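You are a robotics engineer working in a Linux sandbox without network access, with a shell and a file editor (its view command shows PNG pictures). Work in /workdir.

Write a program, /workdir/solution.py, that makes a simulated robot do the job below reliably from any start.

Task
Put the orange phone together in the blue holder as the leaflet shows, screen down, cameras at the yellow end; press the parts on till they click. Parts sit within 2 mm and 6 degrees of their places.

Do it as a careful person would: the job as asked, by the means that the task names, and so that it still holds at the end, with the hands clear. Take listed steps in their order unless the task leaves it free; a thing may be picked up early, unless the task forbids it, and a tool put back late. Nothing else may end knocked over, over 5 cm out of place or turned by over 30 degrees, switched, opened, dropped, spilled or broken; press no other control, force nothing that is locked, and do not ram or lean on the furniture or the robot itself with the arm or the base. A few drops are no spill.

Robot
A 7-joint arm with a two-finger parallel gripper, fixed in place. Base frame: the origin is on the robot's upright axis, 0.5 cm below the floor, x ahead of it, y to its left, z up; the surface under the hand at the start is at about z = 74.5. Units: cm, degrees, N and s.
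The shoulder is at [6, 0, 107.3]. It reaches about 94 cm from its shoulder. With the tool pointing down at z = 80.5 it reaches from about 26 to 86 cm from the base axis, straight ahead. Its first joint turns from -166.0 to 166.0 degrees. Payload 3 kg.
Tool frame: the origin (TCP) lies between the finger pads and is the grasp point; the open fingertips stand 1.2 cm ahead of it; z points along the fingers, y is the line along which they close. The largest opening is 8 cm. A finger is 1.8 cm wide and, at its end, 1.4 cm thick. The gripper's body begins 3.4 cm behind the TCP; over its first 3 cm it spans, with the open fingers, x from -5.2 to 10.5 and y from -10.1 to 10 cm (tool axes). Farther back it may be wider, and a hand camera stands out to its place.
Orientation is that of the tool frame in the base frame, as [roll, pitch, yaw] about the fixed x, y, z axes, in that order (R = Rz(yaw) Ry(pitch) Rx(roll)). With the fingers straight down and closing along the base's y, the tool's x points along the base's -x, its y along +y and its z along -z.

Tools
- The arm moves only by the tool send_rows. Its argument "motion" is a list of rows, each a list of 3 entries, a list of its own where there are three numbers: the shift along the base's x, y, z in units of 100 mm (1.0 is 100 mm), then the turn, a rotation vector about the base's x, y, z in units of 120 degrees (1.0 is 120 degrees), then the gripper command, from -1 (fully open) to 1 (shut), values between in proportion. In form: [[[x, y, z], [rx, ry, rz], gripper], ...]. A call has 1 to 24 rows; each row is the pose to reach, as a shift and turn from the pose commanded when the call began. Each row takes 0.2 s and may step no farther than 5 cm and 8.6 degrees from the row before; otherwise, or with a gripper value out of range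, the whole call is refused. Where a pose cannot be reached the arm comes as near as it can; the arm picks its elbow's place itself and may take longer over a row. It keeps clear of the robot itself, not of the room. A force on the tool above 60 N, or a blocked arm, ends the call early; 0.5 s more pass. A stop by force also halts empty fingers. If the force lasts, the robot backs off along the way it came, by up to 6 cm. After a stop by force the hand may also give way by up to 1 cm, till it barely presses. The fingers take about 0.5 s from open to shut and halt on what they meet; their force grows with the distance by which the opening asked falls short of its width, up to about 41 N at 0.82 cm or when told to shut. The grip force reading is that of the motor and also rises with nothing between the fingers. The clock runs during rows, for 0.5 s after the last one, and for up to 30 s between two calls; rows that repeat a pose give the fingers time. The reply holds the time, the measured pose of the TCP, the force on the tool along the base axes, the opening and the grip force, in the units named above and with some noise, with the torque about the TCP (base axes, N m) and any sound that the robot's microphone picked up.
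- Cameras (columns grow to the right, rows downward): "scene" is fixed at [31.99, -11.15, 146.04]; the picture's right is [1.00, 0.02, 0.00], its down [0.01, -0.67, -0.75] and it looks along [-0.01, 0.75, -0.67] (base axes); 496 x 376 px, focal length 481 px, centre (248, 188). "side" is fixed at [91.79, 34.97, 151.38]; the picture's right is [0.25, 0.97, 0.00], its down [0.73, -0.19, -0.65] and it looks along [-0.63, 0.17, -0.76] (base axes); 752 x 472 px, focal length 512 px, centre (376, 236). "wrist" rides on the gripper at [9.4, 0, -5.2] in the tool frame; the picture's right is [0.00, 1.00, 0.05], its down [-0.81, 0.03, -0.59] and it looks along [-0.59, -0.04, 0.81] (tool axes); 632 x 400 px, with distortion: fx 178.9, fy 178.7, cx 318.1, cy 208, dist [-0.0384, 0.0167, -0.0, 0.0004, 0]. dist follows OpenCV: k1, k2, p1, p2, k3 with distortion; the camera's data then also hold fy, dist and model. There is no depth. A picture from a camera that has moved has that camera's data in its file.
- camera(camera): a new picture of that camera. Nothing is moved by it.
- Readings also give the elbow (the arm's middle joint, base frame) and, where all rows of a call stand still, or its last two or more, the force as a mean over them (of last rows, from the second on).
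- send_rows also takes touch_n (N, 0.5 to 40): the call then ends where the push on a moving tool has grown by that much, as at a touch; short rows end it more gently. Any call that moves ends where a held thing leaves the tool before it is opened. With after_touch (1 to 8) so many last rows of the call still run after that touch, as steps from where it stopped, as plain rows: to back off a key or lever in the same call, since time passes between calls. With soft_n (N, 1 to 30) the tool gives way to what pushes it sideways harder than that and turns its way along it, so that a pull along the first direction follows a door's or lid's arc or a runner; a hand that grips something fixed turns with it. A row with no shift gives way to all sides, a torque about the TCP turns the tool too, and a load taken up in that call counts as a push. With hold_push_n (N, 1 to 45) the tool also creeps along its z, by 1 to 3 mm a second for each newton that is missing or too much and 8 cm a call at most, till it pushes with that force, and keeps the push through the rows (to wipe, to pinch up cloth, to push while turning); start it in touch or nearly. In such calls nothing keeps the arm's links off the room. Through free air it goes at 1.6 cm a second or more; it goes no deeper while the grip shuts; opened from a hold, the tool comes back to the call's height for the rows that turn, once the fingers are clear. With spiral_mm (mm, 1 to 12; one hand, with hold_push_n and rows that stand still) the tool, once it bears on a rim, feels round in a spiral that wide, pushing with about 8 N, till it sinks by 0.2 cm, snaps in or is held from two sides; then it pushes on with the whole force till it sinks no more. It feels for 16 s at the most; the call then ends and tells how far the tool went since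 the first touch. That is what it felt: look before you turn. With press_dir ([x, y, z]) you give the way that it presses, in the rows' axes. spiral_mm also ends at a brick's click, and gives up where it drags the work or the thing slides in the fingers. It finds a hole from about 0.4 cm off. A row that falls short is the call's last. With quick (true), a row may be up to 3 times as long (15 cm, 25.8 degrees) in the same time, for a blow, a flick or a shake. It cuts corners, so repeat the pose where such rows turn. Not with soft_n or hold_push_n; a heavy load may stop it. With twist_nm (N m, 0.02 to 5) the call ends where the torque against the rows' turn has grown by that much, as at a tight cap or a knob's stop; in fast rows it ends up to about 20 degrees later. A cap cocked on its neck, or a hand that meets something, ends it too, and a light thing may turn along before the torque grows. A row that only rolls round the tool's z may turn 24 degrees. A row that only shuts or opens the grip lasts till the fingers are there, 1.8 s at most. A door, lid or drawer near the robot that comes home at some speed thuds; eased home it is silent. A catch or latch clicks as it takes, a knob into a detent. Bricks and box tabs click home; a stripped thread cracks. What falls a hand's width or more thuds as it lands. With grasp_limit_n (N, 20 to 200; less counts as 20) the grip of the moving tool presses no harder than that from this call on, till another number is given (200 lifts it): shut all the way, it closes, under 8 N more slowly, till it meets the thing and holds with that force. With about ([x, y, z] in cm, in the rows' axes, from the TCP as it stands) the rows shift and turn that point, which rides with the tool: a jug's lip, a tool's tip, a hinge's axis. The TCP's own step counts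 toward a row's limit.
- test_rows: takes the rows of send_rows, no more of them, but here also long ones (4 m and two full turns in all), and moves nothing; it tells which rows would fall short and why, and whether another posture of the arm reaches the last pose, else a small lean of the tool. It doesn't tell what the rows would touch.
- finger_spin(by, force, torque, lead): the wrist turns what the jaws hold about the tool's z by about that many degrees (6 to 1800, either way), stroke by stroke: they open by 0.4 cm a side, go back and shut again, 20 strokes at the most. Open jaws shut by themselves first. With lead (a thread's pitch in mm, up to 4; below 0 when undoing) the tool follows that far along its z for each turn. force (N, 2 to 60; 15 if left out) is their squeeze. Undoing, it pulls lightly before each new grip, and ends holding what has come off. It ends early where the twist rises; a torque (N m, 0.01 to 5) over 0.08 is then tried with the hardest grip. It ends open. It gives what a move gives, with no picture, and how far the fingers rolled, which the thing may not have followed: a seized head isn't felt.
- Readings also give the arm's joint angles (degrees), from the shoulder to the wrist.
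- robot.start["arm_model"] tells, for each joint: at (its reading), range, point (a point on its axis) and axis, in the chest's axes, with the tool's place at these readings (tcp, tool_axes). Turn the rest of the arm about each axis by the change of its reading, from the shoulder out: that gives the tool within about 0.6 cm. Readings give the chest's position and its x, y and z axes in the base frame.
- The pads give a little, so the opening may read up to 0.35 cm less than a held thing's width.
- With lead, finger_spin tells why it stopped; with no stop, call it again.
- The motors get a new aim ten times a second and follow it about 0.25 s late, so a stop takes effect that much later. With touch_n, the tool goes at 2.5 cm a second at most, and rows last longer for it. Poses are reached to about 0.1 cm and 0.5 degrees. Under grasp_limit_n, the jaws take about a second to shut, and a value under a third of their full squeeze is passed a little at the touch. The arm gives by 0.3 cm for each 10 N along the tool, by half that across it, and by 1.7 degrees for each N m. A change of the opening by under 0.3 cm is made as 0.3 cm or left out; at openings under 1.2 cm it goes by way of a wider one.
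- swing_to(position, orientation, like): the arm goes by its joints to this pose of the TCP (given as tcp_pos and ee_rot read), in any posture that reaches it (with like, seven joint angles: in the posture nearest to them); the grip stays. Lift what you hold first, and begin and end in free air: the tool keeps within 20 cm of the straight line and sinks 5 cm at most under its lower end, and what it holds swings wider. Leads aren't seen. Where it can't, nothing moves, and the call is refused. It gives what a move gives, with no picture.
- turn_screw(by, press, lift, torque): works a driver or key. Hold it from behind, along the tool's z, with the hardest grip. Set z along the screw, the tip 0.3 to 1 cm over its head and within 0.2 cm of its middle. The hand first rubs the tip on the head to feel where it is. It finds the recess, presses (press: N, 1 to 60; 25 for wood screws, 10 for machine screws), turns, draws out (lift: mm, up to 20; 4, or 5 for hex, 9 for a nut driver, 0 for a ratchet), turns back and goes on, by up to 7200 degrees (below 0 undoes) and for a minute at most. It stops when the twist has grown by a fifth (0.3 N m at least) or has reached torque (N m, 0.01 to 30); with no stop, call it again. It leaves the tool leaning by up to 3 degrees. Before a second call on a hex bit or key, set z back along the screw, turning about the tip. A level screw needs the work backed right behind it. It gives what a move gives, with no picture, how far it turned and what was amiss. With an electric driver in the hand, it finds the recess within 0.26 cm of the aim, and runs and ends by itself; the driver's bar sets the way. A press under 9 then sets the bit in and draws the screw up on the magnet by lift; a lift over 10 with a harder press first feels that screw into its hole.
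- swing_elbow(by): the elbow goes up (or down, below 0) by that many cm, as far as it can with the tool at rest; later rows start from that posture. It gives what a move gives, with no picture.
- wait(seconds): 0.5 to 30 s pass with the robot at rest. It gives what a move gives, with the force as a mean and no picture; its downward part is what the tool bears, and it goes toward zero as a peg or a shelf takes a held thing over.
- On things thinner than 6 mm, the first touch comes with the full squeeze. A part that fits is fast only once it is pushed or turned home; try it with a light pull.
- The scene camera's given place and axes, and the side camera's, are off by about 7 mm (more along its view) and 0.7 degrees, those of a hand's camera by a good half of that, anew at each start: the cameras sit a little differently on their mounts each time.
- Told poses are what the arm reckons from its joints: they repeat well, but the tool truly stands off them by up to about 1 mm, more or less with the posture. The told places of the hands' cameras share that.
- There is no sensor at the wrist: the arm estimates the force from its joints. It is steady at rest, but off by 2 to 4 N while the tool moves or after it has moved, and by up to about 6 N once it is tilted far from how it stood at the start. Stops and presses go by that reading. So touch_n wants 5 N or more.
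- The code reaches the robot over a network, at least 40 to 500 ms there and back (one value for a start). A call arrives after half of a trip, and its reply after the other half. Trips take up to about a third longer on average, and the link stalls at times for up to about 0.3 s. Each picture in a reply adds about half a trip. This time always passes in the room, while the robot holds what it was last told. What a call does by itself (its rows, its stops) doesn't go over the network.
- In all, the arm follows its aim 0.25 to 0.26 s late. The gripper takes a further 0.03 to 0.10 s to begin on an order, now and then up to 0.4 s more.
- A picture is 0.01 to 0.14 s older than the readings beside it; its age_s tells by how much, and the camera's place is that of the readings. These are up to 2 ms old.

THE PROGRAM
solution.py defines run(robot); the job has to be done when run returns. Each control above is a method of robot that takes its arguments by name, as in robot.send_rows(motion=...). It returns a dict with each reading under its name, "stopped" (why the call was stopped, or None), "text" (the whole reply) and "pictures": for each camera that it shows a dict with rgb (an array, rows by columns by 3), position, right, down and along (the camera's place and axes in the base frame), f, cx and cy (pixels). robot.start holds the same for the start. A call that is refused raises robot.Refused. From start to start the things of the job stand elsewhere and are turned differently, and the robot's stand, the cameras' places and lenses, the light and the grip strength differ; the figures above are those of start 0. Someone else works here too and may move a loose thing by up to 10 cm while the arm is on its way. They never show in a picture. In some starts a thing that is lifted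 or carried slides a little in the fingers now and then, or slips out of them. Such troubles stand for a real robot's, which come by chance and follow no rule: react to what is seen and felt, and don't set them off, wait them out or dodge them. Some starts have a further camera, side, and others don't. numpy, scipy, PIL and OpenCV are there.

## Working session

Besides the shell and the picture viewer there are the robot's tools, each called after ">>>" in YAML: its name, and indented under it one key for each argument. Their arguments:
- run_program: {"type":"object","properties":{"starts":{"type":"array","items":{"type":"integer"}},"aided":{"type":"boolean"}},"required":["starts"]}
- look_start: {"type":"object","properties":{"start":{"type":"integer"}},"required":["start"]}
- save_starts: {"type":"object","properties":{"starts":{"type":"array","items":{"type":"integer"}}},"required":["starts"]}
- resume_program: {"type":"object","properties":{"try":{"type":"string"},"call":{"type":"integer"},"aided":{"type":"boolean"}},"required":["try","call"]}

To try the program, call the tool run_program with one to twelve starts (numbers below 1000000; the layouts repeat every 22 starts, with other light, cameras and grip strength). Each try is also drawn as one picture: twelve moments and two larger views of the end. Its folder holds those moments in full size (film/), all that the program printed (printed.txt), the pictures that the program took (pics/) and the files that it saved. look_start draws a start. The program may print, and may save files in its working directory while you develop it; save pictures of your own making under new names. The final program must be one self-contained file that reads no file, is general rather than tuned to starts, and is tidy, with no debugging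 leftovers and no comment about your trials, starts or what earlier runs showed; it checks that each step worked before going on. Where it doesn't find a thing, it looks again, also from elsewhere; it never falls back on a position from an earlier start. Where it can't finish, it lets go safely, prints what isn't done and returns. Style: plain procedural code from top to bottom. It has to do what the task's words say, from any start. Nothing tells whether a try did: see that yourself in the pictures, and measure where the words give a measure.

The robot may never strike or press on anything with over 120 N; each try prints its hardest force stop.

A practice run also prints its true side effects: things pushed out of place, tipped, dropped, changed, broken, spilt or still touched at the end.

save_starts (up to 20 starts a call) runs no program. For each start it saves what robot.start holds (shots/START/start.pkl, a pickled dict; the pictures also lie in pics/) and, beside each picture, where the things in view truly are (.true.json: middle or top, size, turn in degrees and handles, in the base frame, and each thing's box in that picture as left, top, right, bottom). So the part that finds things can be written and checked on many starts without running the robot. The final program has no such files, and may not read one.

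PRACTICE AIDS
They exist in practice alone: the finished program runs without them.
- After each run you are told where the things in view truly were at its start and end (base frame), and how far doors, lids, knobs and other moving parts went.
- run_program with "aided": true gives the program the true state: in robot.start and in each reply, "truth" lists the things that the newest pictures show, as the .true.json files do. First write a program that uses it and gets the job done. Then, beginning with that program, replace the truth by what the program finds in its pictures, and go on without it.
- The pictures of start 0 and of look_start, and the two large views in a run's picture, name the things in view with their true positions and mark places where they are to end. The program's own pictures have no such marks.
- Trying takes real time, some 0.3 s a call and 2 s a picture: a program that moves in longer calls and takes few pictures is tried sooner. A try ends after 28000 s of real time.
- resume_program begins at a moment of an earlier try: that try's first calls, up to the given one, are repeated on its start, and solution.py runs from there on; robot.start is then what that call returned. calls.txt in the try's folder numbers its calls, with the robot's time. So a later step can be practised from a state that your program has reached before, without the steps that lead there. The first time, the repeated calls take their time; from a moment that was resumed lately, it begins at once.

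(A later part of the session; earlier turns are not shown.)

```bash
cd /workdir && cat src/2_parts.py src/3_geom.py src/5_motion.py
```

```text
# ---------------------------------------------------------------------------
# How they go together
# ---------------------------------------------------------------------------
# The parts in the order of the leaflet, at nominal size.
#   seat     its place in the phone
#   period   the turn after which it is the same again
#   grip     y and z of the fingertips on it; they always close across the phone
#   lift     how far above the seat it is let go, where neighbours are under the fingers
#   presses  x, y and z of the spots at which it is pressed home, and the opening for that
#   catch    whether it clicks; the others just lie in their seats

Part = namedtuple("Part", "seat period grip lift presses catch", defaults=(True,))

PARTS = {
    "screen frame": Part((0, 0, 0), 360, (-0.6, 0), 0, [(0, -0.6, 0.4, 0)], False),
    "charge board": Part((0, -5.35, 0.4), 360, (0, 0), 0.14, [(0, 0, 0.34, 1.5)]),
    "main board": Part((0, 4.25, 0.4), 360, (-1.0, 0), 0, [(0, 0, 0.38, 0)]),
    "flex strip": Part((0, -1.1, 0.4), 180, (3.5, 0.42), 0,
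                       [(0, -3.6, 0.7, 0), (0, 3.6, 0.7, 0)], False),
    "earpiece": Part((1.68, 5.47, 0.64), 180, (0, 0.12), 0, [(0, 0, 0.46, 0)]),
    "memory module": Part((1.415, 3.75, 0.64), 180, (0.1, 0.1), 0, [(0, 0.1, 0.4, 0)]),
    "heat spreader": Part((-1.11, 3.75, 0.64), 180, (0.1, 0.03), 0.4, [(0, 0.1, 0.33, 0)]),
    "large camera": Part((-1.72, 5.47, 0.64), 90, (0.1, 0.13), 0, [(-0.1, 0, 0.6, 0)]),
    "small camera": Part((-0.15, 5.47, 0.64), 90, (0.1, 0.16), 0.47, [(0.4, 0, 0.6, 0)]),
    "loudspeaker": Part((1.56, -5.63, 0.64), 180, (-0.4, 0.2), 0.17, [(0.3, -0.15, 0.52, 0)]),
    "vibration motor": Part((-1.525, -5.62, 0.64), 1, (-0.4, 0.16), 0.21, [(-0.35, -0.2, 0.45, 0)]),
    "battery": Part((0, -1.1, 0.5), 360, (0, 0.08), 0,        # the strip's plugs come first
                    [(0, -3.65, 0.63, 0), (0, 3.65, 0.63, 0), (0, 0, 0.56, 0)]),
    "charging coil": Part((0, -1.1, 0.75), 180, (0, 0.04), 0, [(0, 0, 0.44, 0)]),
    "back shell": Part((0, 0, 0.3), 360, (-0.6, 0.2), 0, [(0, 0, 1.15, 0)]),
    "fingerprint reader": Part((0, 2.53, 1.33), 1, (0, 0.12), 0, [(0, 0, 0.42, 0)]),
    "lens cover": Part((-0.97, 5.52, 1.33), 180, (0, 0.12), 0, [(0, 0, 0.44, 0)]),
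}

# The ways in which a part can lie, each as the turn that takes it there.
UPRIGHT, UPSIDE_DOWN = FLAT_WAYS = (0, 0, 0), (180, 0, 0)
WAYS_UP = (*FLAT_WAYS, (90, 0, 0), (0, 90, 0), (-90, 0, 0), (0, -90, 0))

# ---------------------------------------------------------------------------
# The robot and the workplace
# ---------------------------------------------------------------------------

TIP = 1.2                   # the fingertips stand this far ahead of the tool's origin
FINGER_HALF_WIDTH = 0.9
FULL_OPENING = 8.0
SHUT = -1.0                 # the width for which the fingers, with the room they leave, are shut
FINGER_STEPS = ((-0.1, 1.5, 1.3), (0, 2.5, -0.4), (0, 5, -1.4))    # from y, to y, as far as z
LONGEST_FOCUS = 210         # in pixels

HAND_CORNERS = np.array([(x, side * y, z) for side in (-1, 1) for x, y, z in (
    (0.9, 5.4, TIP), (-0.9, 5.4, TIP), (2.2, 10.1, -3.4), (-2.2, 10.1, -3.4),
    (-5.2, 3, -3.4), (11.5, 2.5, -3.4), (13.5, 2.5, -6))])
HAND_BODY = np.array([*product(range(-2, 3), range(-10, 11), [-3.2]),
                      *product((-5.4, -4.2, -3), range(-2, 3), [-4.1]),
                      *product(range(3, 13), range(-2, 3), [-4.9]),
                      *product([-6], range(-4, 5), range(-28, -11))])
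HAND_LENGTH, WRIST_OFFSET = 21.0, 8.8
ARM_SPAN = (30, 71.0)       # from shoulder to wrist, short of fully bent and fully stretched
WRIST_RANGE = (-112, 202)
TWISTED = 70                # the turn of the upper arm from which the elbow drifts to a side
ROLLING_LEAN = 27           # as far as the hand can lean toward its camera over the table
LEAFLET_HALF_WIDTH = 27
SURE = 0.6                  # the confidence from which a close look counts as having found a part
LIKELY = 0.45               # the same where nothing better is to be seen
PLAIN_DOUBT = 0.15          # taken off it for the plain faces, which other things resemble
TRUE_ENOUGH, NEAR_ENOUGH_TO_NUDGE = (0.16, 3.5), (0.6, 15)      # shift and turn from the seat
FIRM_PUSH, LIGHT_PUSH = 48, 28
CAUGHT = 25                 # the force at which the hand counts as caught on something
TABLE_HEIGHT = 74.3         # roughly; the true height is felt
PAD_ABOVE_TABLE = 2.24      # the holder's pad
POSTS_ABOVE_TABLE = 1.55    # the posts on which the parts are laid out

NOT_FOUND = "it was not found"
HEMMED_IN = "the fingers met something beside it"


class Trouble(Exception):
    """A step did not work."""


# ---------------------------------------------------------------------------
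# Geometry
# ---------------------------------------------------------------------------

def make_pose(position=(0, 0, 0), turn=(0, 0, 0)):
    """The pose at this position, turned by this rotation vector."""
    pose = np.eye(4)
    pose[:3, :3] = Rotation.from_rotvec(np.radians(turn)).as_matrix()
    pose[:3, 3] = position
    return pose


def level_pose(position, yaw=0):
    return make_pose(position, (0, 0, yaw))


def raised(pose, height):
    return make_pose((0, 0, height)) @ pose


def apply(pose, points):
    return np.asarray(points, float) @ pose[:3, :3].T + pose[:3, 3]


def relative(base, pose):
    return np.linalg.inv(base) @ pose


def distance(pose, other):
    return np.linalg.norm(pose[:3, 3] - other[:3, 3])


def turn_between(start, end):
    return np.degrees(Rotation.from_matrix(end[:3, :3] @ start[:3, :3].T).as_rotvec())


def yaw_of(pose):
    return np.degrees(np.arctan2(pose[1, 0], pose[0, 0]))


def tilt_of(pose):
    return np.degrees(np.arccos(min(1, abs(pose[2, 2]))))


def wrap(angle, period=360):
    return (angle + period / 2) % period - period / 2


def direction(yaw):
    return np.array([np.cos(np.radians(yaw)), np.sin(np.radians(yaw)), 0])


def unit(vectors):
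    return vectors / (np.linalg.norm(vectors, axis=-1, keepdims=True) + 1e-9)


def first(items):
    return items[0]


# ---------------------------------------------------------------------------
# Moving the hand
# ---------------------------------------------------------------------------

def tool_pose(reading):
    pose = make_pose(reading["tcp_pos"])
    pose[:3, :3] = Rotation.from_euler("xyz", reading["ee_rot"], degrees=True).as_matrix()
    return pose


def hand_pose(position, heading, lean=(0, 0, 0)):
    """The fingers point down and the camera looks toward heading; then the hand leans."""
    return make_pose(position, lean) @ level_pose((0, 0, 0), heading) @ np.diag([-1, 1, -1, 1])


def heading_and_lean(pose):
    lean = unit(np.cross((0, 0, -1), pose[:3, 2])) * tilt_of(pose)
    return yaw_of(make_pose(turn=-lean) @ pose) + 180, lean


def bearing(job, position):
    offset = position - job.shoulder
    return np.degrees(np.arctan2(offset[..., 1], offset[..., 0]))


def wrist_turn(job, pose):
    """The hand's heading, counted from the way that the arm points."""
    middle = np.mean(WRIST_RANGE)
    return wrap(heading_and_lean(pose)[0] - bearing(job, pose[:3, 3]) - middle) + middle


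def outward_lean(job, position, angle):
    return direction(bearing(job, position) - 90) * angle


def leaflet_gap(job, pose):
    """How far the hand stays from the leaflet; for one pose or an array of them."""
    if job.leaflet is None:
        return np.inf
    local = relative(job.leaflet, pose)
    x, _, z = np.moveaxis(local[..., :3, :3] @ HAND_CORNERS.T + local[..., :3, 3:], -2, 0)
    return np.maximum(z, np.abs(x) - LEAFLET_HALF_WIDTH).min(-1)


def stretch(job, pose):
    """The distance from the shoulder to the wrist; for one pose or an array of them."""
    axis = pose[..., :3, 2]
    flange = pose[..., :3, 3] - HAND_LENGTH * axis - job.shoulder
    across = np.linalg.norm(np.cross(flange, axis), axis=-1)
    return np.hypot((flange * axis).sum(-1), across - WRIST_OFFSET)


def overreach(job, pose):
    """By how much a pose is too far for the arm or too near; for one pose or an array of them.

    The wrist bends back only so far, so a hand that leans outward can't come as near.
    """
    outward = (unit((pose[..., :3, 3] - job.shoulder)[..., :2]) * pose[..., :2, 2]).sum(-1)
    span, least = stretch(job, pose), np.maximum(ARM_SPAN[0], 9 + np.degrees(np.arcsin(outward)))
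    return np.maximum(span - ARM_SPAN[1], least - span)


def can_reach(job, pose):
    return (overreach(job, pose) < 0 and leaflet_gap(job, pose) > 1.0
            and WRIST_RANGE[0] < wrist_turn(job, pose) < WRIST_RANGE[1])


def path(job, start, end, step):
    """Poses from start to end, a row apart; the wrist turns the way that it has room for."""
    (heading, lean), (last_heading, last_lean) = heading_and_lean(start), heading_and_lean(end)
    shift, tip = end[:3, 3] - start[:3, 3], last_lean - lean
    turn = (wrist_turn(job, end) - wrist_turn(job, start)
            + wrap(bearing(job, end[:3, 3]) - bearing(job, start[:3, 3])))
    count = int(max(np.linalg.norm(shift) / step, (abs(turn) + np.linalg.norm(tip)) / 7.5)) + 1
    return [hand_pose(start[:3, 3] + share * shift, heading + share * turn, lean + share * tip)
            for share in np.arange(1, count + 1) / count]


def listen(job, reply):
    """Count the catches that click shut, and those that pop open again."""
    clicks = reply["text"].count("snap") + reply["text"].count("click")
    job.clicks += clicks
    job.catches += clicks - reply["text"].count("pop")
    return reply


def send(job, steps, **options):
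    """Run rows, each given as (shift, turn) from the present aim."""
    grip = 1 - 2 * min(job.opening / FULL_OPENING, 1)
    rows = [[list(np.divide(shift, 10)), list(np.divide(turn, 120)), grip] for shift, turn in steps]
    job.reading = job.robot.send_rows(motion=rows, **options)
    job.pose = tool_pose(job.reading)
    listen(job, job.reading)
    held = job.holding
    if held and not 0.97 * held.least - 0.32 < job.reading["opening"] < 1.01 * held.width + 0.2:
        job.holding = None
        raise Trouble("it is not in the fingers")


def follow(job, poses, **options):
    """Go through these poses, a row for each. False if something stopped the hand."""
    for start in range(0, len(poses), 20):
        send(job, [(pose[:3, 3] - job.pose[:3, 3], turn_between(job.pose, pose))
                   for pose in path(job, job.pose, poses[start], 4) + poses[start + 1:start + 20]],
             **options)
        if job.reading["stopped"] or "out of reach" in job.reading["text"]:
            return False
    return True


def move(job, target, step=3.0, rest=0, **options):
    """Go straight to a pose. False if something stopped the hand."""
    return follow(job, path(job, job.pose, target, step) + [target] * rest, **options)


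def settle(job, target, tolerance=(0.03, 0.03, 0.06)):
    """Take out the error that the friction in the joints leaves after a move."""
    for _ in range(4):
        if (np.all(np.abs(target[:3, 3] - job.pose[:3, 3]) < tolerance)
                or not move(job, target, rest=1)):
            return


def shift(job, *shifts):
    """Shift the aim by each of these in turn, all counted from where it is now."""
    send(job, [(step, np.zeros(3)) for step in shifts])


def set_opening(job, opening):
    job.opening = opening
    shift(job, np.zeros(3), np.zeros(3))


def above_parts(job, pose):
    """The pose, raised if need be until the hand clears everything on the table."""
    return raised(pose, max(0, job.clear_height - apply(pose, HAND_CORNERS)[:, 2].min()))


def draw_up(job, height=0):
    """Raise the hand until it clears all that is on the table. Caught fingers are shut first."""
    target = above_parts(job, raised(job.pose, height))
    for attempt in range(4):
        if distance(job.pose, target) < 0.3 or move(job, target, step=0.5, touch_n=CAUGHT):
            return
        if attempt:
            set_opening(job, 0)
    raise Trouble("the fingers are caught")


def go_round_leaflet(job, end):
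    """Go to a pose, by a way nearer to the robot if need be. False if the hand was stopped."""
    start = job.pose
    needed = min(leaflet_gap(job, start), leaflet_gap(job, end), 2.0) - 0.2
    stops = [start, end]
    for detour in (4, 8, 14, 20):
        if all(leaflet_gap(job, pose) > needed and stretch(job, pose) < ARM_SPAN[1] + 0.3
               for a, b in zip(stops, stops[1:]) for pose in path(job, a, b, 2.0)):
            break
        stops = [start, *(make_pose(-detour * direction(bearing(job, pose[:3, 3]))) @ pose
                          for pose in (start, end)), end]
    return all(np.allclose(stop[:3], job.pose[:3], rtol=0, atol=(0.02, 0.02, 0.02, 0.3))
               or move(job, stop, rest=1) for stop in stops[1:])


def swing_to_lookout(job):
    """Swing the arm into its best posture, with the elbow on top."""
    job.reading = job.robot.swing_to(
        position=list(job.lookout[:3, 3]),
        orientation=list(Rotation.from_matrix(job.lookout[:3, :3]).as_euler("xyz", degrees=True)),
        like=[bearing(job, job.lookout[:3, 3]), 0, 0, 130, 0, 50, 0])
    job.pose = tool_pose(job.reading)


def travel(job, target, opening):
    """Go to above a pose, clear of the parts. An arm that has got twisted is first set right."""
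    draw_up(job)
    job.opening = opening
    if abs(job.reading["joint angles"][2]) > TWISTED:
        go_round_leaflet(job, job.lookout)
        swing_to_lookout(job)
    if not go_round_leaflet(job, above_parts(job, target)):
        raise Trouble("the hand was stopped on its way")


def downward(job):
    """The way to aim for a straight push down, as the loaded arm gives way outward."""
    return -0.3 * direction(bearing(job, job.pose[:3, 3])) - (0, 0, 1)


def feel_down(job, target):
    """Go down to a pose, or until the hand touches something. True at a touch."""
    return not move(job, target, step=0.15, touch_n=7)


def hide_hand(view, pose, opening):
    """Mark the fingertips, the links that carry them and the hand's body as in the way."""
    for side, (inner, outer, front) in product((-1, 1), FINGER_STEPS):
        hide_box(view, pose, (-1, side * (opening / 2 + inner), -4),
                 (1, side * (opening / 2 + outer), front))
    hide_box(view, pose, (-3, -12, -9), (3, 12, -3.2))


def take_view(job):
    """A picture of the wrist camera; shrunk if its lens is long, so that pixels count alike."""
    picture = listen(job, job.robot.camera(camera="wrist"))["pictures"]["wrist"]
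    view = make_view(picture, job.correction, min(1, LONGEST_FOCUS / picture["f"]))
    view.image *= job.white_balance
    hide_hand(view, job.pose, job.reading["opening"])
    return view


def viewpoint(job, point, heading, back, height, aside):
    """The hand pose that has the camera behind, above and beside a point; None if out of reach."""
    offset = aside * direction(heading + 90) - back * direction(heading) + (0, 0, height)
    for angle in range(0, 41, 4):
        pose = hand_pose((0, 0, 0), heading, outward_lean(job, point, angle))
        swing = outward_lean(job, point, max(angle / 2, angle - job.view_to_spare))
        pose[:3, 3] = apply(make_pose(point, swing), offset) - pose[:3, :3] @ job.camera
        pose = above_parts(job, pose)
        if can_reach(job, pose):
            return pose
    return None


def look_at(job, point, heading, back, height, asides=(0,)):
    """Take views of a point, from as near to the wanted heading as the arm can."""
    for further, turn in product((0, 4, 8), sorted(range(-165, 181, 15), key=abs)):
        poses = [viewpoint(job, point, heading + turn, back + further, height + further, aside)
                 for aside in asides]
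        if all(pose is not None for pose in poses):
            views = []
            for pose in poses:
                travel(job, pose, FULL_OPENING)
                views.append(take_view(job))
            return views
    return []


def look_closely(job, point, heading, radius):
    """Two views from the left and the right that show everything within radius of a point."""
    aside = 2.8 + 0.15 * radius
    return look_at(job, point, heading, 2.5 + 0.85 * radius, 8 + 0.5 * radius, (-aside, aside))
```

```bash
cd /workdir && cat src/6_setup.py && sed -n 1,330p src/7_work.py
```

```text
# ---------------------------------------------------------------------------
# Getting to know the workplace
# ---------------------------------------------------------------------------

def begin(robot):
    """The record of all that is known about the job."""
    start = robot.start
    pose, picture = tool_pose(start), start["pictures"]["wrist"]
    camera = relative(pose, camera_pose(picture))
    half_view = np.degrees(np.arctan(picture["cy"] / picture["f"]))
    return SimpleNamespace(
        robot=robot, reading=start, pose=pose, opening=FULL_OPENING, holding=None,
        shoulder=np.add(start["chest position"], start["arm_model"]["point"][0]),
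        camera=camera[:3, 3], view_to_spare=max(half_view - tilt_of(camera) + 4, 0),
        spacings=min(picture["f"] / 15, 12) * np.array([1, 0.7]),
        correction=np.eye(4), white_balance=np.ones(3, np.float32), scale=1.0,
        table=TABLE_HEIGHT, clear_height=TABLE_HEIGHT + 8,
        lookout=None, leaflet=None, holder=None, phone=None,
        places={}, posts={}, bare_spots=np.zeros((0, 3)),
        failed_grips=[], failed_places=[], shoves=[], mounted=[], clicks=0, catches=0)


def find_holder(job):
    """Find the holder in the fixed cameras' pictures, then face it and find it again."""
    middle = job.shoulder + (40, 35, TABLE_HEIGHT + PAD_ABOVE_TABLE - job.shoulder[2])
    _, guess = max((search(make_view(picture, np.eye(4)), "holder", 1, level_pose(middle), 50)
                    for picture in job.robot.start["pictures"].values()), key=first)
    for turn in (0, -25, 25, -50, 50):
        heading = np.clip(bearing(job, guess[:3, 3]) + turn, -30, 85)
        job.lookout = hand_pose(job.shoulder + 50 * direction(heading) - (0, 0, 5), heading)
        swing_to_lookout(job)
        ahead = np.append((job.shoulder + 65 * direction(heading))[:2], middle[2])
        score, job.holder = search(take_view(job), "holder", 1, level_pose(ahead), 30)
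        if score > 0.45:
            return
    raise Trouble("the holder was not found")


def find_leaflet(job):
    """Find the plane of the leaflet, which stands behind the holder, and the colour of white."""
    heading = yaw_of(job.holder) + 90
    views = look_at(job, job.holder[:3, 3], heading, 10, 22, (-7, 0, 7))
    if not views:
        raise Trouble("the holder is out of reach")
    pixels = np.concatenate([view.image[view.clear > 0] for view in views])
    paleness = pixels.min(1)
    job.white_balance = 170 / np.median(pixels[paleness >= np.percentile(paleness, 92)], 0)
    _, job.holder = search(views[1], "holder", 1, job.holder, 6)
    points = np.concatenate([stereo_points(*pair) for pair in zip(views, views[1:])])
    points = apply(np.linalg.inv(job.holder), points)
    points = points[(points[:, 1] > 8) & (points[:, 2] > 1)]
    most, leaflet = 12, make_pose((0, 10, 0), (60, 0, 0))
    for yaw, slope in product(range(-45, 46), range(52, 76)):
        plane = level_pose((0, 0, 0), yaw) @ make_pose(turn=(slope, 0, 0))
        local = points @ plane[:3, :3]
        near = np.abs(local[:, 2, None] - local[:, 2]) < 0.4
        if near.sum(1).max(initial=0) > most:
            local = local[near[near.sum(1).argmax()]]
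            most, leaflet = len(local), plane @ make_pose((local.min(0) + local.max(0)) / 2)
    foot = -(leaflet[2, 3] + PAD_ABOVE_TABLE) / leaflet[2, 1]
    job.leaflet = job.holder @ leaflet @ make_pose((0, foot, 0.8))


def feel_holder(job):
    """Measure the height of the holder's pad with the fingertips."""
    pose = fingertip_pose(job, apply(job.holder, (0, -2, 0)), yaw_of(job.holder))
    travel(job, pose, 0)
    for _ in range(4):
        feel_down(job, raised(pose, -3))
        height = job.pose[2, 3] - pose[2, 3]
        sunk = push(job, 8)
        if sunk < 0.2:
            job.holder = raised(job.holder, height - sunk)
            job.clear_height = job.holder[2, 3] + 2.7
            return
    raise Trouble("the holder was not felt")


def calibrate(job, name, guess):
    """Measure the camera's error and the kit's scale on a thing of known height; give its pose."""
    heading, views = yaw_of(guess) + 90, []
    for extra in (0, 2):
        for turn, back, height, aside in ((0, 8, 9, -3), (0, 8, 16, 4), (-85, 4, 11, 0),
                                          (-85, 10, 10, 0), (85, 4, 11, 0), (85, 10, 10, 0)):
            views += look_at(job, apply(guess, (0, -1, 0)), heading + turn,
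                             back + extra, height + extra, (aside,))
        share, scale, pose, correction = fit_camera(views, name, job.scale, guess)
        if share > 0.5:
            job.scale, job.correction = scale, correction
            job.table = job.holder[2, 3] - scale * PAD_ABOVE_TABLE
            job.camera = relative(job.pose, views[-1].pose)[:3, 3]
            return pose
    raise Trouble(f"the camera could not be checked on the {name}")


def table_spots(job, height, spacing):
    """Points at this height all over the table, row by row."""
    z = job.scale * (height - PAD_ABOVE_TABLE)
    return apply(job.holder, [(x * (-1) ** row, y, z)
                              for row, y in enumerate(np.arange(spacing / 2 - 23, 12, spacing))
                              for x in np.arange(-36, 40, spacing)])


def covers(job, name, pose, point):
    """Whether a point is within the outline of a thing."""
    edge = DRAWINGS[name][0]
    x, y, _ = np.abs(apply(np.linalg.inv(pose), point))
    return x < job.scale * edge.width / 2 + 0.7 and y < job.scale * edge.length / 2 + 0.7


def known_tops(job, name):
    """The middles of the posts, of the holder's lugs and of the other loose parts."""
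    lugs = [(lug.x, lug.y, lug.z) for lug in HOLDER_LUGS]
    return ([pose[:3, 3] for pose in job.posts.values()]
            + list(apply(job.holder, job.scale * np.array(lugs)))
            + [apply(pose, face_of(drawing)) for pose, drawing in other_parts(job, name)])


def look_over(job, spot, spacing):
    """A view of the table round a spot, if in reach; from nearer if the spots are nearer together."""
    views = look_at(job, spot, yaw_of(job.holder) + 90, 0.75 * spacing, 1.33 * spacing)
    size = job.scale * np.array([3.6, 7.6, 0])
    for view in views:
        hide_box(view, job.holder, -size - (0, 0, 1.5), size + (0, 0, 0.5))
        hide_box(view, job.leaflet, (-LEAFLET_HALF_WIDTH, 1, -1), (LEAFLET_HALF_WIDTH, 10, -1))
    return views


def note_bare_spots(job, view, spot, spacing):
    """Note the points round a spot at which nothing is to be seen, each with the room it has."""
    grid = square_grid(0.85 * spacing, 0.2) + (*spot[:2], job.table + 0.6)
    pixels = project(view, grid)
    edges = np.linalg.norm(edge_field(shades(sample(view.image, pixels))), axis=0)
    bare = (edges < 0.3) & (sample(view.clear, pixels) > 0.99)
    room = ndimage.distance_transform_edt(np.pad(bare[1:-1, 1:-1], 1), 0.2)
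    job.bare_spots = np.vstack([job.bare_spots, np.dstack([grid[..., :2], room])[bare]])


def was_bare(job, point, radius):
    """Whether nothing was to be seen within radius of a point when the table was looked over."""
    x, y, room = job.bare_spots.T
    return ((np.hypot(x - point[0], y - point[1]) < 0.2) & (room > radius)).any()


def plain_doubt(job, name, way, ground):
    """How far to doubt a match with a plain face, as other things look much the same.

    Where the table was bare, nothing else can be; and a part seldom stands tall on an edge.
    """
    if way == UPRIGHT:
        return 0
    height = lying(name, way, job.scale)[1][2]
    is_new = was_bare(job, ground[:3, 3], 0.5 + 0.9 * height)
    return PLAIN_DOUBT * (not is_new) + 0.06 * max(0, height - 1.3)


def sightings(job, view, spot, spacing, wanted):
    """The best match (confidence, name, pose) round a spot for each wanted part and way up."""
    found = []
    for name, way in wanted:
        score, pose = search(view, name, job.scale, level_pose(spot), 0.85 * spacing, way)
        share, pose = fit([view], drawing_of(name, way), job.scale, pose, (0.3, 0.3, 0.1, 1, 1, 6))
        found.append(((2 * score + share) / 3 - plain_doubt(job, name, way, pose), name,
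                      pose @ lying(name, way, job.scale)[0]))
    return found


# ---------------------------------------------------------------------------
# Looking for a part and for its seat
# ---------------------------------------------------------------------------

Match = namedtuple("Match", "merit confidence pose")


def seat_of(job, name):
    return job.phone @ make_pose(job.scale * np.array(PARTS[name].seat))


def miss_of(job, name, pose):
    """How far a part is from its seat: the shift in the phone's axes, and the turn."""
    miss = relative(seat_of(job, name), pose)
    return miss[:3, 3], wrap(yaw_of(miss), PARTS[name].period)


def phone_drawing(names):
    """The drawing of these parts put together."""
    return tuple(patch._replace(x=patch.x + x, y=patch.y + y, z=patch.z + z)
                 for name in names for x, y, z in [PARTS[name].seat] for patch in DRAWINGS[name])


def measure_phone(job, name):
    """Measure the phone anew around a part's seat, as it has play in the holder; give the views."""
    views = look_closely(job, seat_of(job, name)[:3, 3], yaw_of(job.phone) + 90,
                         max(radius_of(name), 2))
    share, pose = fit(views, phone_drawing(job.mounted), job.scale, job.phone,
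                      (0.1, 0.1, 0.001, 0.001, 0.001, 0.3), (3, 2, 1.5))
    if share > 0.3:
        job.phone = pose
    return views


def ground_under(job, name, pose):
    """The pose of the plane on which a part rests, whichever way up it lies."""
    return pose @ np.linalg.inv(lying(name, way_up(pose), job.scale)[0])


def explanations(job, views, name, ways, centre, tilted):
    """For each way up the best match for a part near a point.

    A part is less likely to lie tilted the steeper it is, overturned the wider it is, and at a
    place the more often the fingers have failed there. If it is overturned, it also has to rest
    on something and stand out from that, and to show all its sides.
    """
    found = []
    for way in ways:
        merit, confidence, ground = locate(views, name, way, job.scale, centre, tilted)
        on_ground, size = lying(name, way, job.scale)
        failures = sum(distance(ground @ on_ground, place) < 1 for place in job.failed_places)
        confidence = (3 * confidence + merit) / 4 - plain_doubt(job, name, way, ground)
        doubt = 0.002 * tilt_of(ground) + 0.03 * failures
        if way != UPRIGHT:
            floating = clearance(job, name, ground[None, :3, 3])
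            contrast = faintest_side(views, drawing_of(name, way)[0], job.scale, ground)
            doubt += (0.3 * (floating + size[2] < 0.15) + 0.15 * max(0, floating - 1)
                      + max(0, 0.12 - contrast))
            merit -= 0.1 + 0.02 * np.median(size)
        if tilt_of(ground) < 3:
            ground = level_pose(ground[:3, 3], yaw_of(ground))
        gap = ground[2, 3] - np.abs(ground[2, :2]) @ size[:2] / 2 - job.table
        if gap < 0.27:
            ground = raised(ground, -gap)
        found.append(Match(merit - doubt, confidence - doubt, ground @ on_ground))
    return found


def inspect(job, name, guess, margin):
    """Look closely for a part at a place. Gives the confidence that it is there, and its pose.

    A part that matches lying level counts as tilted only if that matches better; the smaller the
    part, the more so.
    """
    plan, centre = plan_to_seat(job, name, guess), ground_under(job, name, guess)[:3, 3]
    heading = heading_and_lean(plan.pick)[0] if plan else bearing(job, centre)
    views = look_closely(job, centre, heading, radius_of(name) + margin)
    if not views:
        return 0, guess
    for view in views:
        rule_out(view, known_tops(job, name))
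    ways, size = ways_to_lie(name), np.median(size_of(name))
    level = max(explanations(job, views, name, ways, centre, False), key=first)
    if level.confidence > SURE + 0.25 and size < 2:
        return level.confidence, level.pose
    ways = [way for way in ways if way in FLAT_WAYS]
    tilted = max(explanations(job, views, name, ways, centre, True), key=first)
    if way_up(tilted.pose) == way_up(level.pose) and distance(tilted.pose, level.pose) < 0.5:
        level = level._replace(confidence=max(level.confidence, tilted.confidence))
    best = tilted if tilted.merit > level.merit + 0.24 / size * (level.confidence > SURE) else level
    return best.confidence, best.pose


def confirm(job, name, guess):
    """Follow up a guess until the part is seen from right in front; give a confidence and a pose."""
    best = 0, guess
    for margin in (0, 0, 2):
        confidence, pose = inspect(job, name, guess, margin)
        if distance(pose, guess) < 1.2:
            best = max(best, (confidence, pose), key=first)
        if first(best) > SURE or confidence < LIKELY:
            break
        guess = pose
    return best


def credit(sighting):
    """How far to trust a sighting: a small or plain drawing also fits bits of other parts."""
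    confidence, name, _ = sighting
    plain = sum(patch.sharp for patch in DRAWINGS[name]) == 1
    return confidence + 0.03 * radius_of(name) - 2 * PLAIN_DOUBT * plain


def survey(job):
    """Look the table over and note on which post each part lies; from nearer if one is missed."""
    for spacing in job.spacings:
        wanted, found = [(name, UPRIGHT) for name in PARTS if name not in job.places], []
        for spot in table_spots(job, POSTS_ABOVE_TABLE, spacing) if wanted else []:
            for view in look_over(job, spot, spacing):
                note_bare_spots(job, view, spot, spacing)
                found += sightings(job, view, spot, spacing, wanted)
        for confidence, name, guess in sorted(found, key=credit, reverse=True):
            taken = any(covers(job, *place, guess[:3, 3]) for place in job.places.items())
            if name not in job.places and not taken and confidence > 0.38:
                confidence, pose = confirm(job, name, guess)
                if confidence > SURE and way_up(pose) == UPRIGHT:
                    job.places[name] = job.posts[name] = pose


def search_table(job, name, last, spacing):
    """Look for a part at its last place, then ever farther from it, on the phone and the table.

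    Gives the first sure match, or else the best one: a confidence and a pose.
    """
    def promise(match):
        confidence, pose = match
        return confidence - distance(pose, last) / 100

    spots = table_spots(job, POSTS_ABOVE_TABLE / 2, spacing)
    near, top = np.append(last[:2, 3], spots[0, 2]), PARTS[name].seat[2] + 0.3
    guesses = [(1, last)] + [(0.5, job.phone @ make_pose((0, y, top))) for y in (-4.5, 0, 4.5)]
    wanted, tried, matches = [(name, way) for way in ways_to_lie(name)], [], []
    for spot in [near, *sorted(spots, key=lambda spot: np.linalg.norm(spot - near)), near]:
        if guesses:
            tried.append(max(guesses, key=promise)[1])
            matches.append(confirm(job, name, tried[-1]))
            if first(matches[-1]) > SURE:
                return matches[-1]
        for view in look_over(job, spot, spacing):
            rule_out(view, known_tops(job, name) + [pose[:3, 3] for pose in tried])
            seen = sightings(job, view, spot, spacing, wanted)
            guesses += [(confidence, pose) for confidence, _, pose in seen if confidence > 0.42]
        guesses = [guess for guess in guesses if all(distance(guess[1], t) > 1 for t in tried)]
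    return max(matches, key=promise)


def find(job, name):
    """The pose of a part, wherever it has got to."""
    for spacing in job.spacings:
        confidence, pose = search_table(job, name, job.places.get(name, job.holder), spacing)
        if confidence > LIKELY:
            return pose
    raise Trouble(NOT_FOUND)


# ---------------------------------------------------------------------------
# Planning how to take a part
# ---------------------------------------------------------------------------
# pick and put are poses of the hand, held is the part's pose in the hand. It takes up a width
# between the fingers, or as little as least if it was gripped askew and turns as they close.

Plan = namedtuple("Plan", "pick put held width least")


def grip_pose(y, z, lean, roll=0):
    """The hand closing along x, with the fingertips about y and their lowest edge at z."""
    pose = hand_pose((0, 0, 0), 90, (lean, roll, 0))
    rise = FINGER_HALF_WIDTH * abs(np.sin(np.radians(lean)))
    pose[:3, 3] = (0, y + np.clip(lean / 30, -0.5, 0.5), z + rise) - TIP * pose[:3, 2]
    return pose


def fingertip_pose(job, point, yaw):
    """The hand with its fingertips on a point; if it has to lean, then with their lower edge."""
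    for lean in (0, *range(4, 31, 2)):
        pose = hand_pose((0, 0, 0), yaw + 90, lean * direction(yaw))
        pose[:3, 3] = point - pose[:3, :3] @ (FINGER_HALF_WIDTH * (lean > 0), 0, TIP)
        if can_reach(job, raised(pose, -1)):
            return pose
    raise Trouble("the fingertips do not reach there")


def fixtures(job):
    """The holder, the phone in it and the posts on their plates: a pose and a drawing for each."""
    posts = [(pose, [Patch(0, 0, 0.65 * edge.width, 0.75 * edge.length, 0, -0.05, GREY),
                     Patch(0, 0, edge.width + 3, edge.length + 3, 0, -1.1, GREY)])
             for name, pose in job.posts.items() for edge in DRAWINGS[name][:1]]
    return [(job.holder, DRAWINGS["holder"] + HOLDER_LUGS),
            (job.phone, phone_drawing(job.mounted)), *posts]


def other_parts(job, name):
    """The loose parts but for this one: a pose and a drawing for each."""
    return [(pose, DRAWINGS[other]) for other, pose in job.places.items()
            if other not in (name, *job.mounted)]


def height_above(job, things, points, margin=0):
    """How high points are above these things, or else above the table."""
    heights = points[..., 2] - job.table
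    for pose, patches in things:
        reach = max([np.hypot(abs(patch.x) + patch.width / 2, abs(patch.y) + patch.length / 2)
                     for patch in patches], default=0) + 2 * margin
        near = np.hypot(*(points[..., axis] - pose[axis, 3] for axis in (0, 1))) < job.scale * reach
        x, y, z = apply(np.linalg.inv(pose), points[near]).T / job.scale
        lowest = heights[near]
        for patch in patches:
            over = ((np.abs(x - patch.x) < patch.width / 2 + margin)
                    & (np.abs(y - patch.y) < patch.length / 2 + margin))
            lowest = np.where(over, np.minimum(lowest, job.scale * (z - patch.z)), lowest)
        heights[near] = lowest
    return heights


def clearance(job, name, points, margin=0):
    """How far a set of points stays above all that is known to be on the table, but one part."""
    return height_above(job, fixtures(job) + other_parts(job, name), points, margin).min(-1)


def underside(pose, width):
    """Points under the hand and its fingertips, as they close on something this wide."""
    tips = [(x, side * (width / 2 + y), TIP) for side in (-1, 1)
            for x in (-0.85, -0.3, 0.3, 0.85) for y in (0.1, 0.7, 1.3, 1.9)]
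    return apply(pose, np.concatenate([tips, HAND_BODY]))


def plan_to_seat(job, name, pose):
    """A grip that takes a part straight to its seat, as upright as can be; None if none does."""
    if way_up(pose) != UPRIGHT:
        return None
    part, seat = PARTS[name], seat_of(job, name)
    width = job.scale * DRAWINGS[name][0].width
    grips = [grip_pose(*job.scale * np.array(part.grip), lean) for lean in range(0, 31, 2)]
    for grip in [grip for grip in grips if can_reach(job, seat @ grip)][:3]:
        picks = [pose @ level_pose((0, 0, 0), turn) @ grip
                 for turn in range(0, 360, max(part.period, 15))]
        for pick in sorted(picks, key=lambda pick: abs(wrist_turn(job, pick))):
            if can_reach(job, pick) and clearance(job, name, underside(pick, width)) > -0.1:
                return Plan(pick, seat @ grip, np.linalg.inv(grip), width, width)
    return None


def clutter(views, points):
    """How full of edges and of different colours the views are at a grid of points."""
    tones = [shades(sample(view.image, project(view, points))) for view in views]
    return sum(np.linalg.norm(edge_field(image), axis=0).mean() + np.linalg.norm(image.std((0, 1)))
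               for image in tones)


def free_spot(job, radius):
    """The emptiest place on the table in front of the holder."""
    middle = apply(job.holder, (0, -13 - radius, -job.scale * PAD_ABOVE_TABLE))
    views = look_at(job, middle, yaw_of(job.holder) + 90, 14, 26)
    shifts = [job.holder[:3, :3] @ (x, y, 0) for x, y in product(range(-9, 10, 3), (0, -3, -6))]
    area = middle + square_grid(radius + 2, 0.2)
    costs = [clutter(views, area + by) + np.linalg.norm(by) / 1000
             + max(0, overreach(job, hand_pose(middle + by + (0, 0, TIP), 0)) + 1) / 10
             for by in shifts]
    return middle + shifts[np.argmin(costs)]


def grip_places(job, name, way, hemmed_in):
    """Where the fingers can close on a part that lies this way up.

    Each is a turn, a distance from its middle, a height, and its width before and in the grip.
    """
    part, (_, size) = PARTS[name], lying(name, way, job.scale)
    y, z = job.scale * np.array(part.grip)
    if abs(y) > 2:
        return [(turn, along, z if way == UPRIGHT else 0.06, size[0], size[0])
                for turn in (0, 180) for along in (-y, y)]
    circular, askew = period_of(name, way) == 1, hemmed_in and max(size) < 4
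    places = []
    for turn in range(0, 360, 15 if circular or askew else 90):
        width, length, _ = np.abs(level_pose((0, 0, 0), 0 if circular else turn)[:3, :3]) @ size
        off_centre = 0.4 if askew else np.clip(length / 2 - 1.2, 0, 0.3 * length)
        if width < FULL_OPENING - 1:
            places += [(turn, along, min(z, 0.06), width, min(size[:2]) if askew else width)
                       for along in {-off_centre, 0, off_centre}]
    return places


def best_leaning(job, name, pose, spot, turn, along, low, width, least):
    """The plan for one place of the fingers in which the hand leans best, after its cost."""
    way, ground = way_up(pose), ground_under(job, name, pose)
    side, (_, size) = level_pose((0, 0, 0), turn), lying(name, way, job.scale)
    yaws = [bearing(job, spot) - turn] if way != UPRIGHT else [
        yaw_of(job.holder) + yaw for yaw in (0, 45, -45, 90, -90, 135, 180)]
    leans, rolls = np.transpose(list(product(range(-33, 34, 3), range(-21, 22, 3))))
    slopes = width / 2 * np.abs(np.sin(np.radians(rolls)))
    heights = np.minimum(low + slopes, max(low, size[2] / 5) - slopes)
    picks = [ground @ side @ grip_pose(along, *grip) for grip in zip(heights, leans, rolls)]
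    room = clearance(job, name, np.array([underside(pick, width) for pick in picks]))
    costs = (np.abs(leans - ROLLING_LEAN * (way != UPRIGHT)) + np.abs(rolls) * (1 + width)
             + 300 * np.maximum(0, -0.05 - room))
    for index in np.argsort(costs):
        if room[index] < -0.5 * (1 + len(job.shoves)) or not can_reach(job, picks[index]):
            continue
        settled = side @ grip_pose(along, heights[index], leans[index])
        for place in [level_pose(spot, yaw) for yaw in yaws]:
            put, held = place @ settled, relative(ground @ settled, pose)
            if can_reach(job, put) and (way != UPRIGHT or plan_to_seat(job, name, place)):
                put = raised(put, max(0, -clearance(job, name, underside(put, width))))
                return costs[index], Plan(picks[index], put, held, width, least)
    return np.inf, None


def plan_to_table(job, name, pose):
    """A grip that brings a part to a free spot, to be taken anew or to be rolled over there.

    If the fingers have met something beside it, they now go where the pictures show room.
    """
    blocked, place, upright = job.failed_grips, pose[:3, 3], way_up(pose) == UPRIGHT
    views = look_closely(job, place, bearing(job, place), radius_of(name)) if blocked else []
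    spot, plans = free_spot(job, job.scale * radius_of(name)), []
    for turn, along, *rest in grip_places(job, name, way_up(pose), blocked):
        cost, plan = best_leaning(job, name, pose, spot, turn, along, *rest)
        if plan:
```

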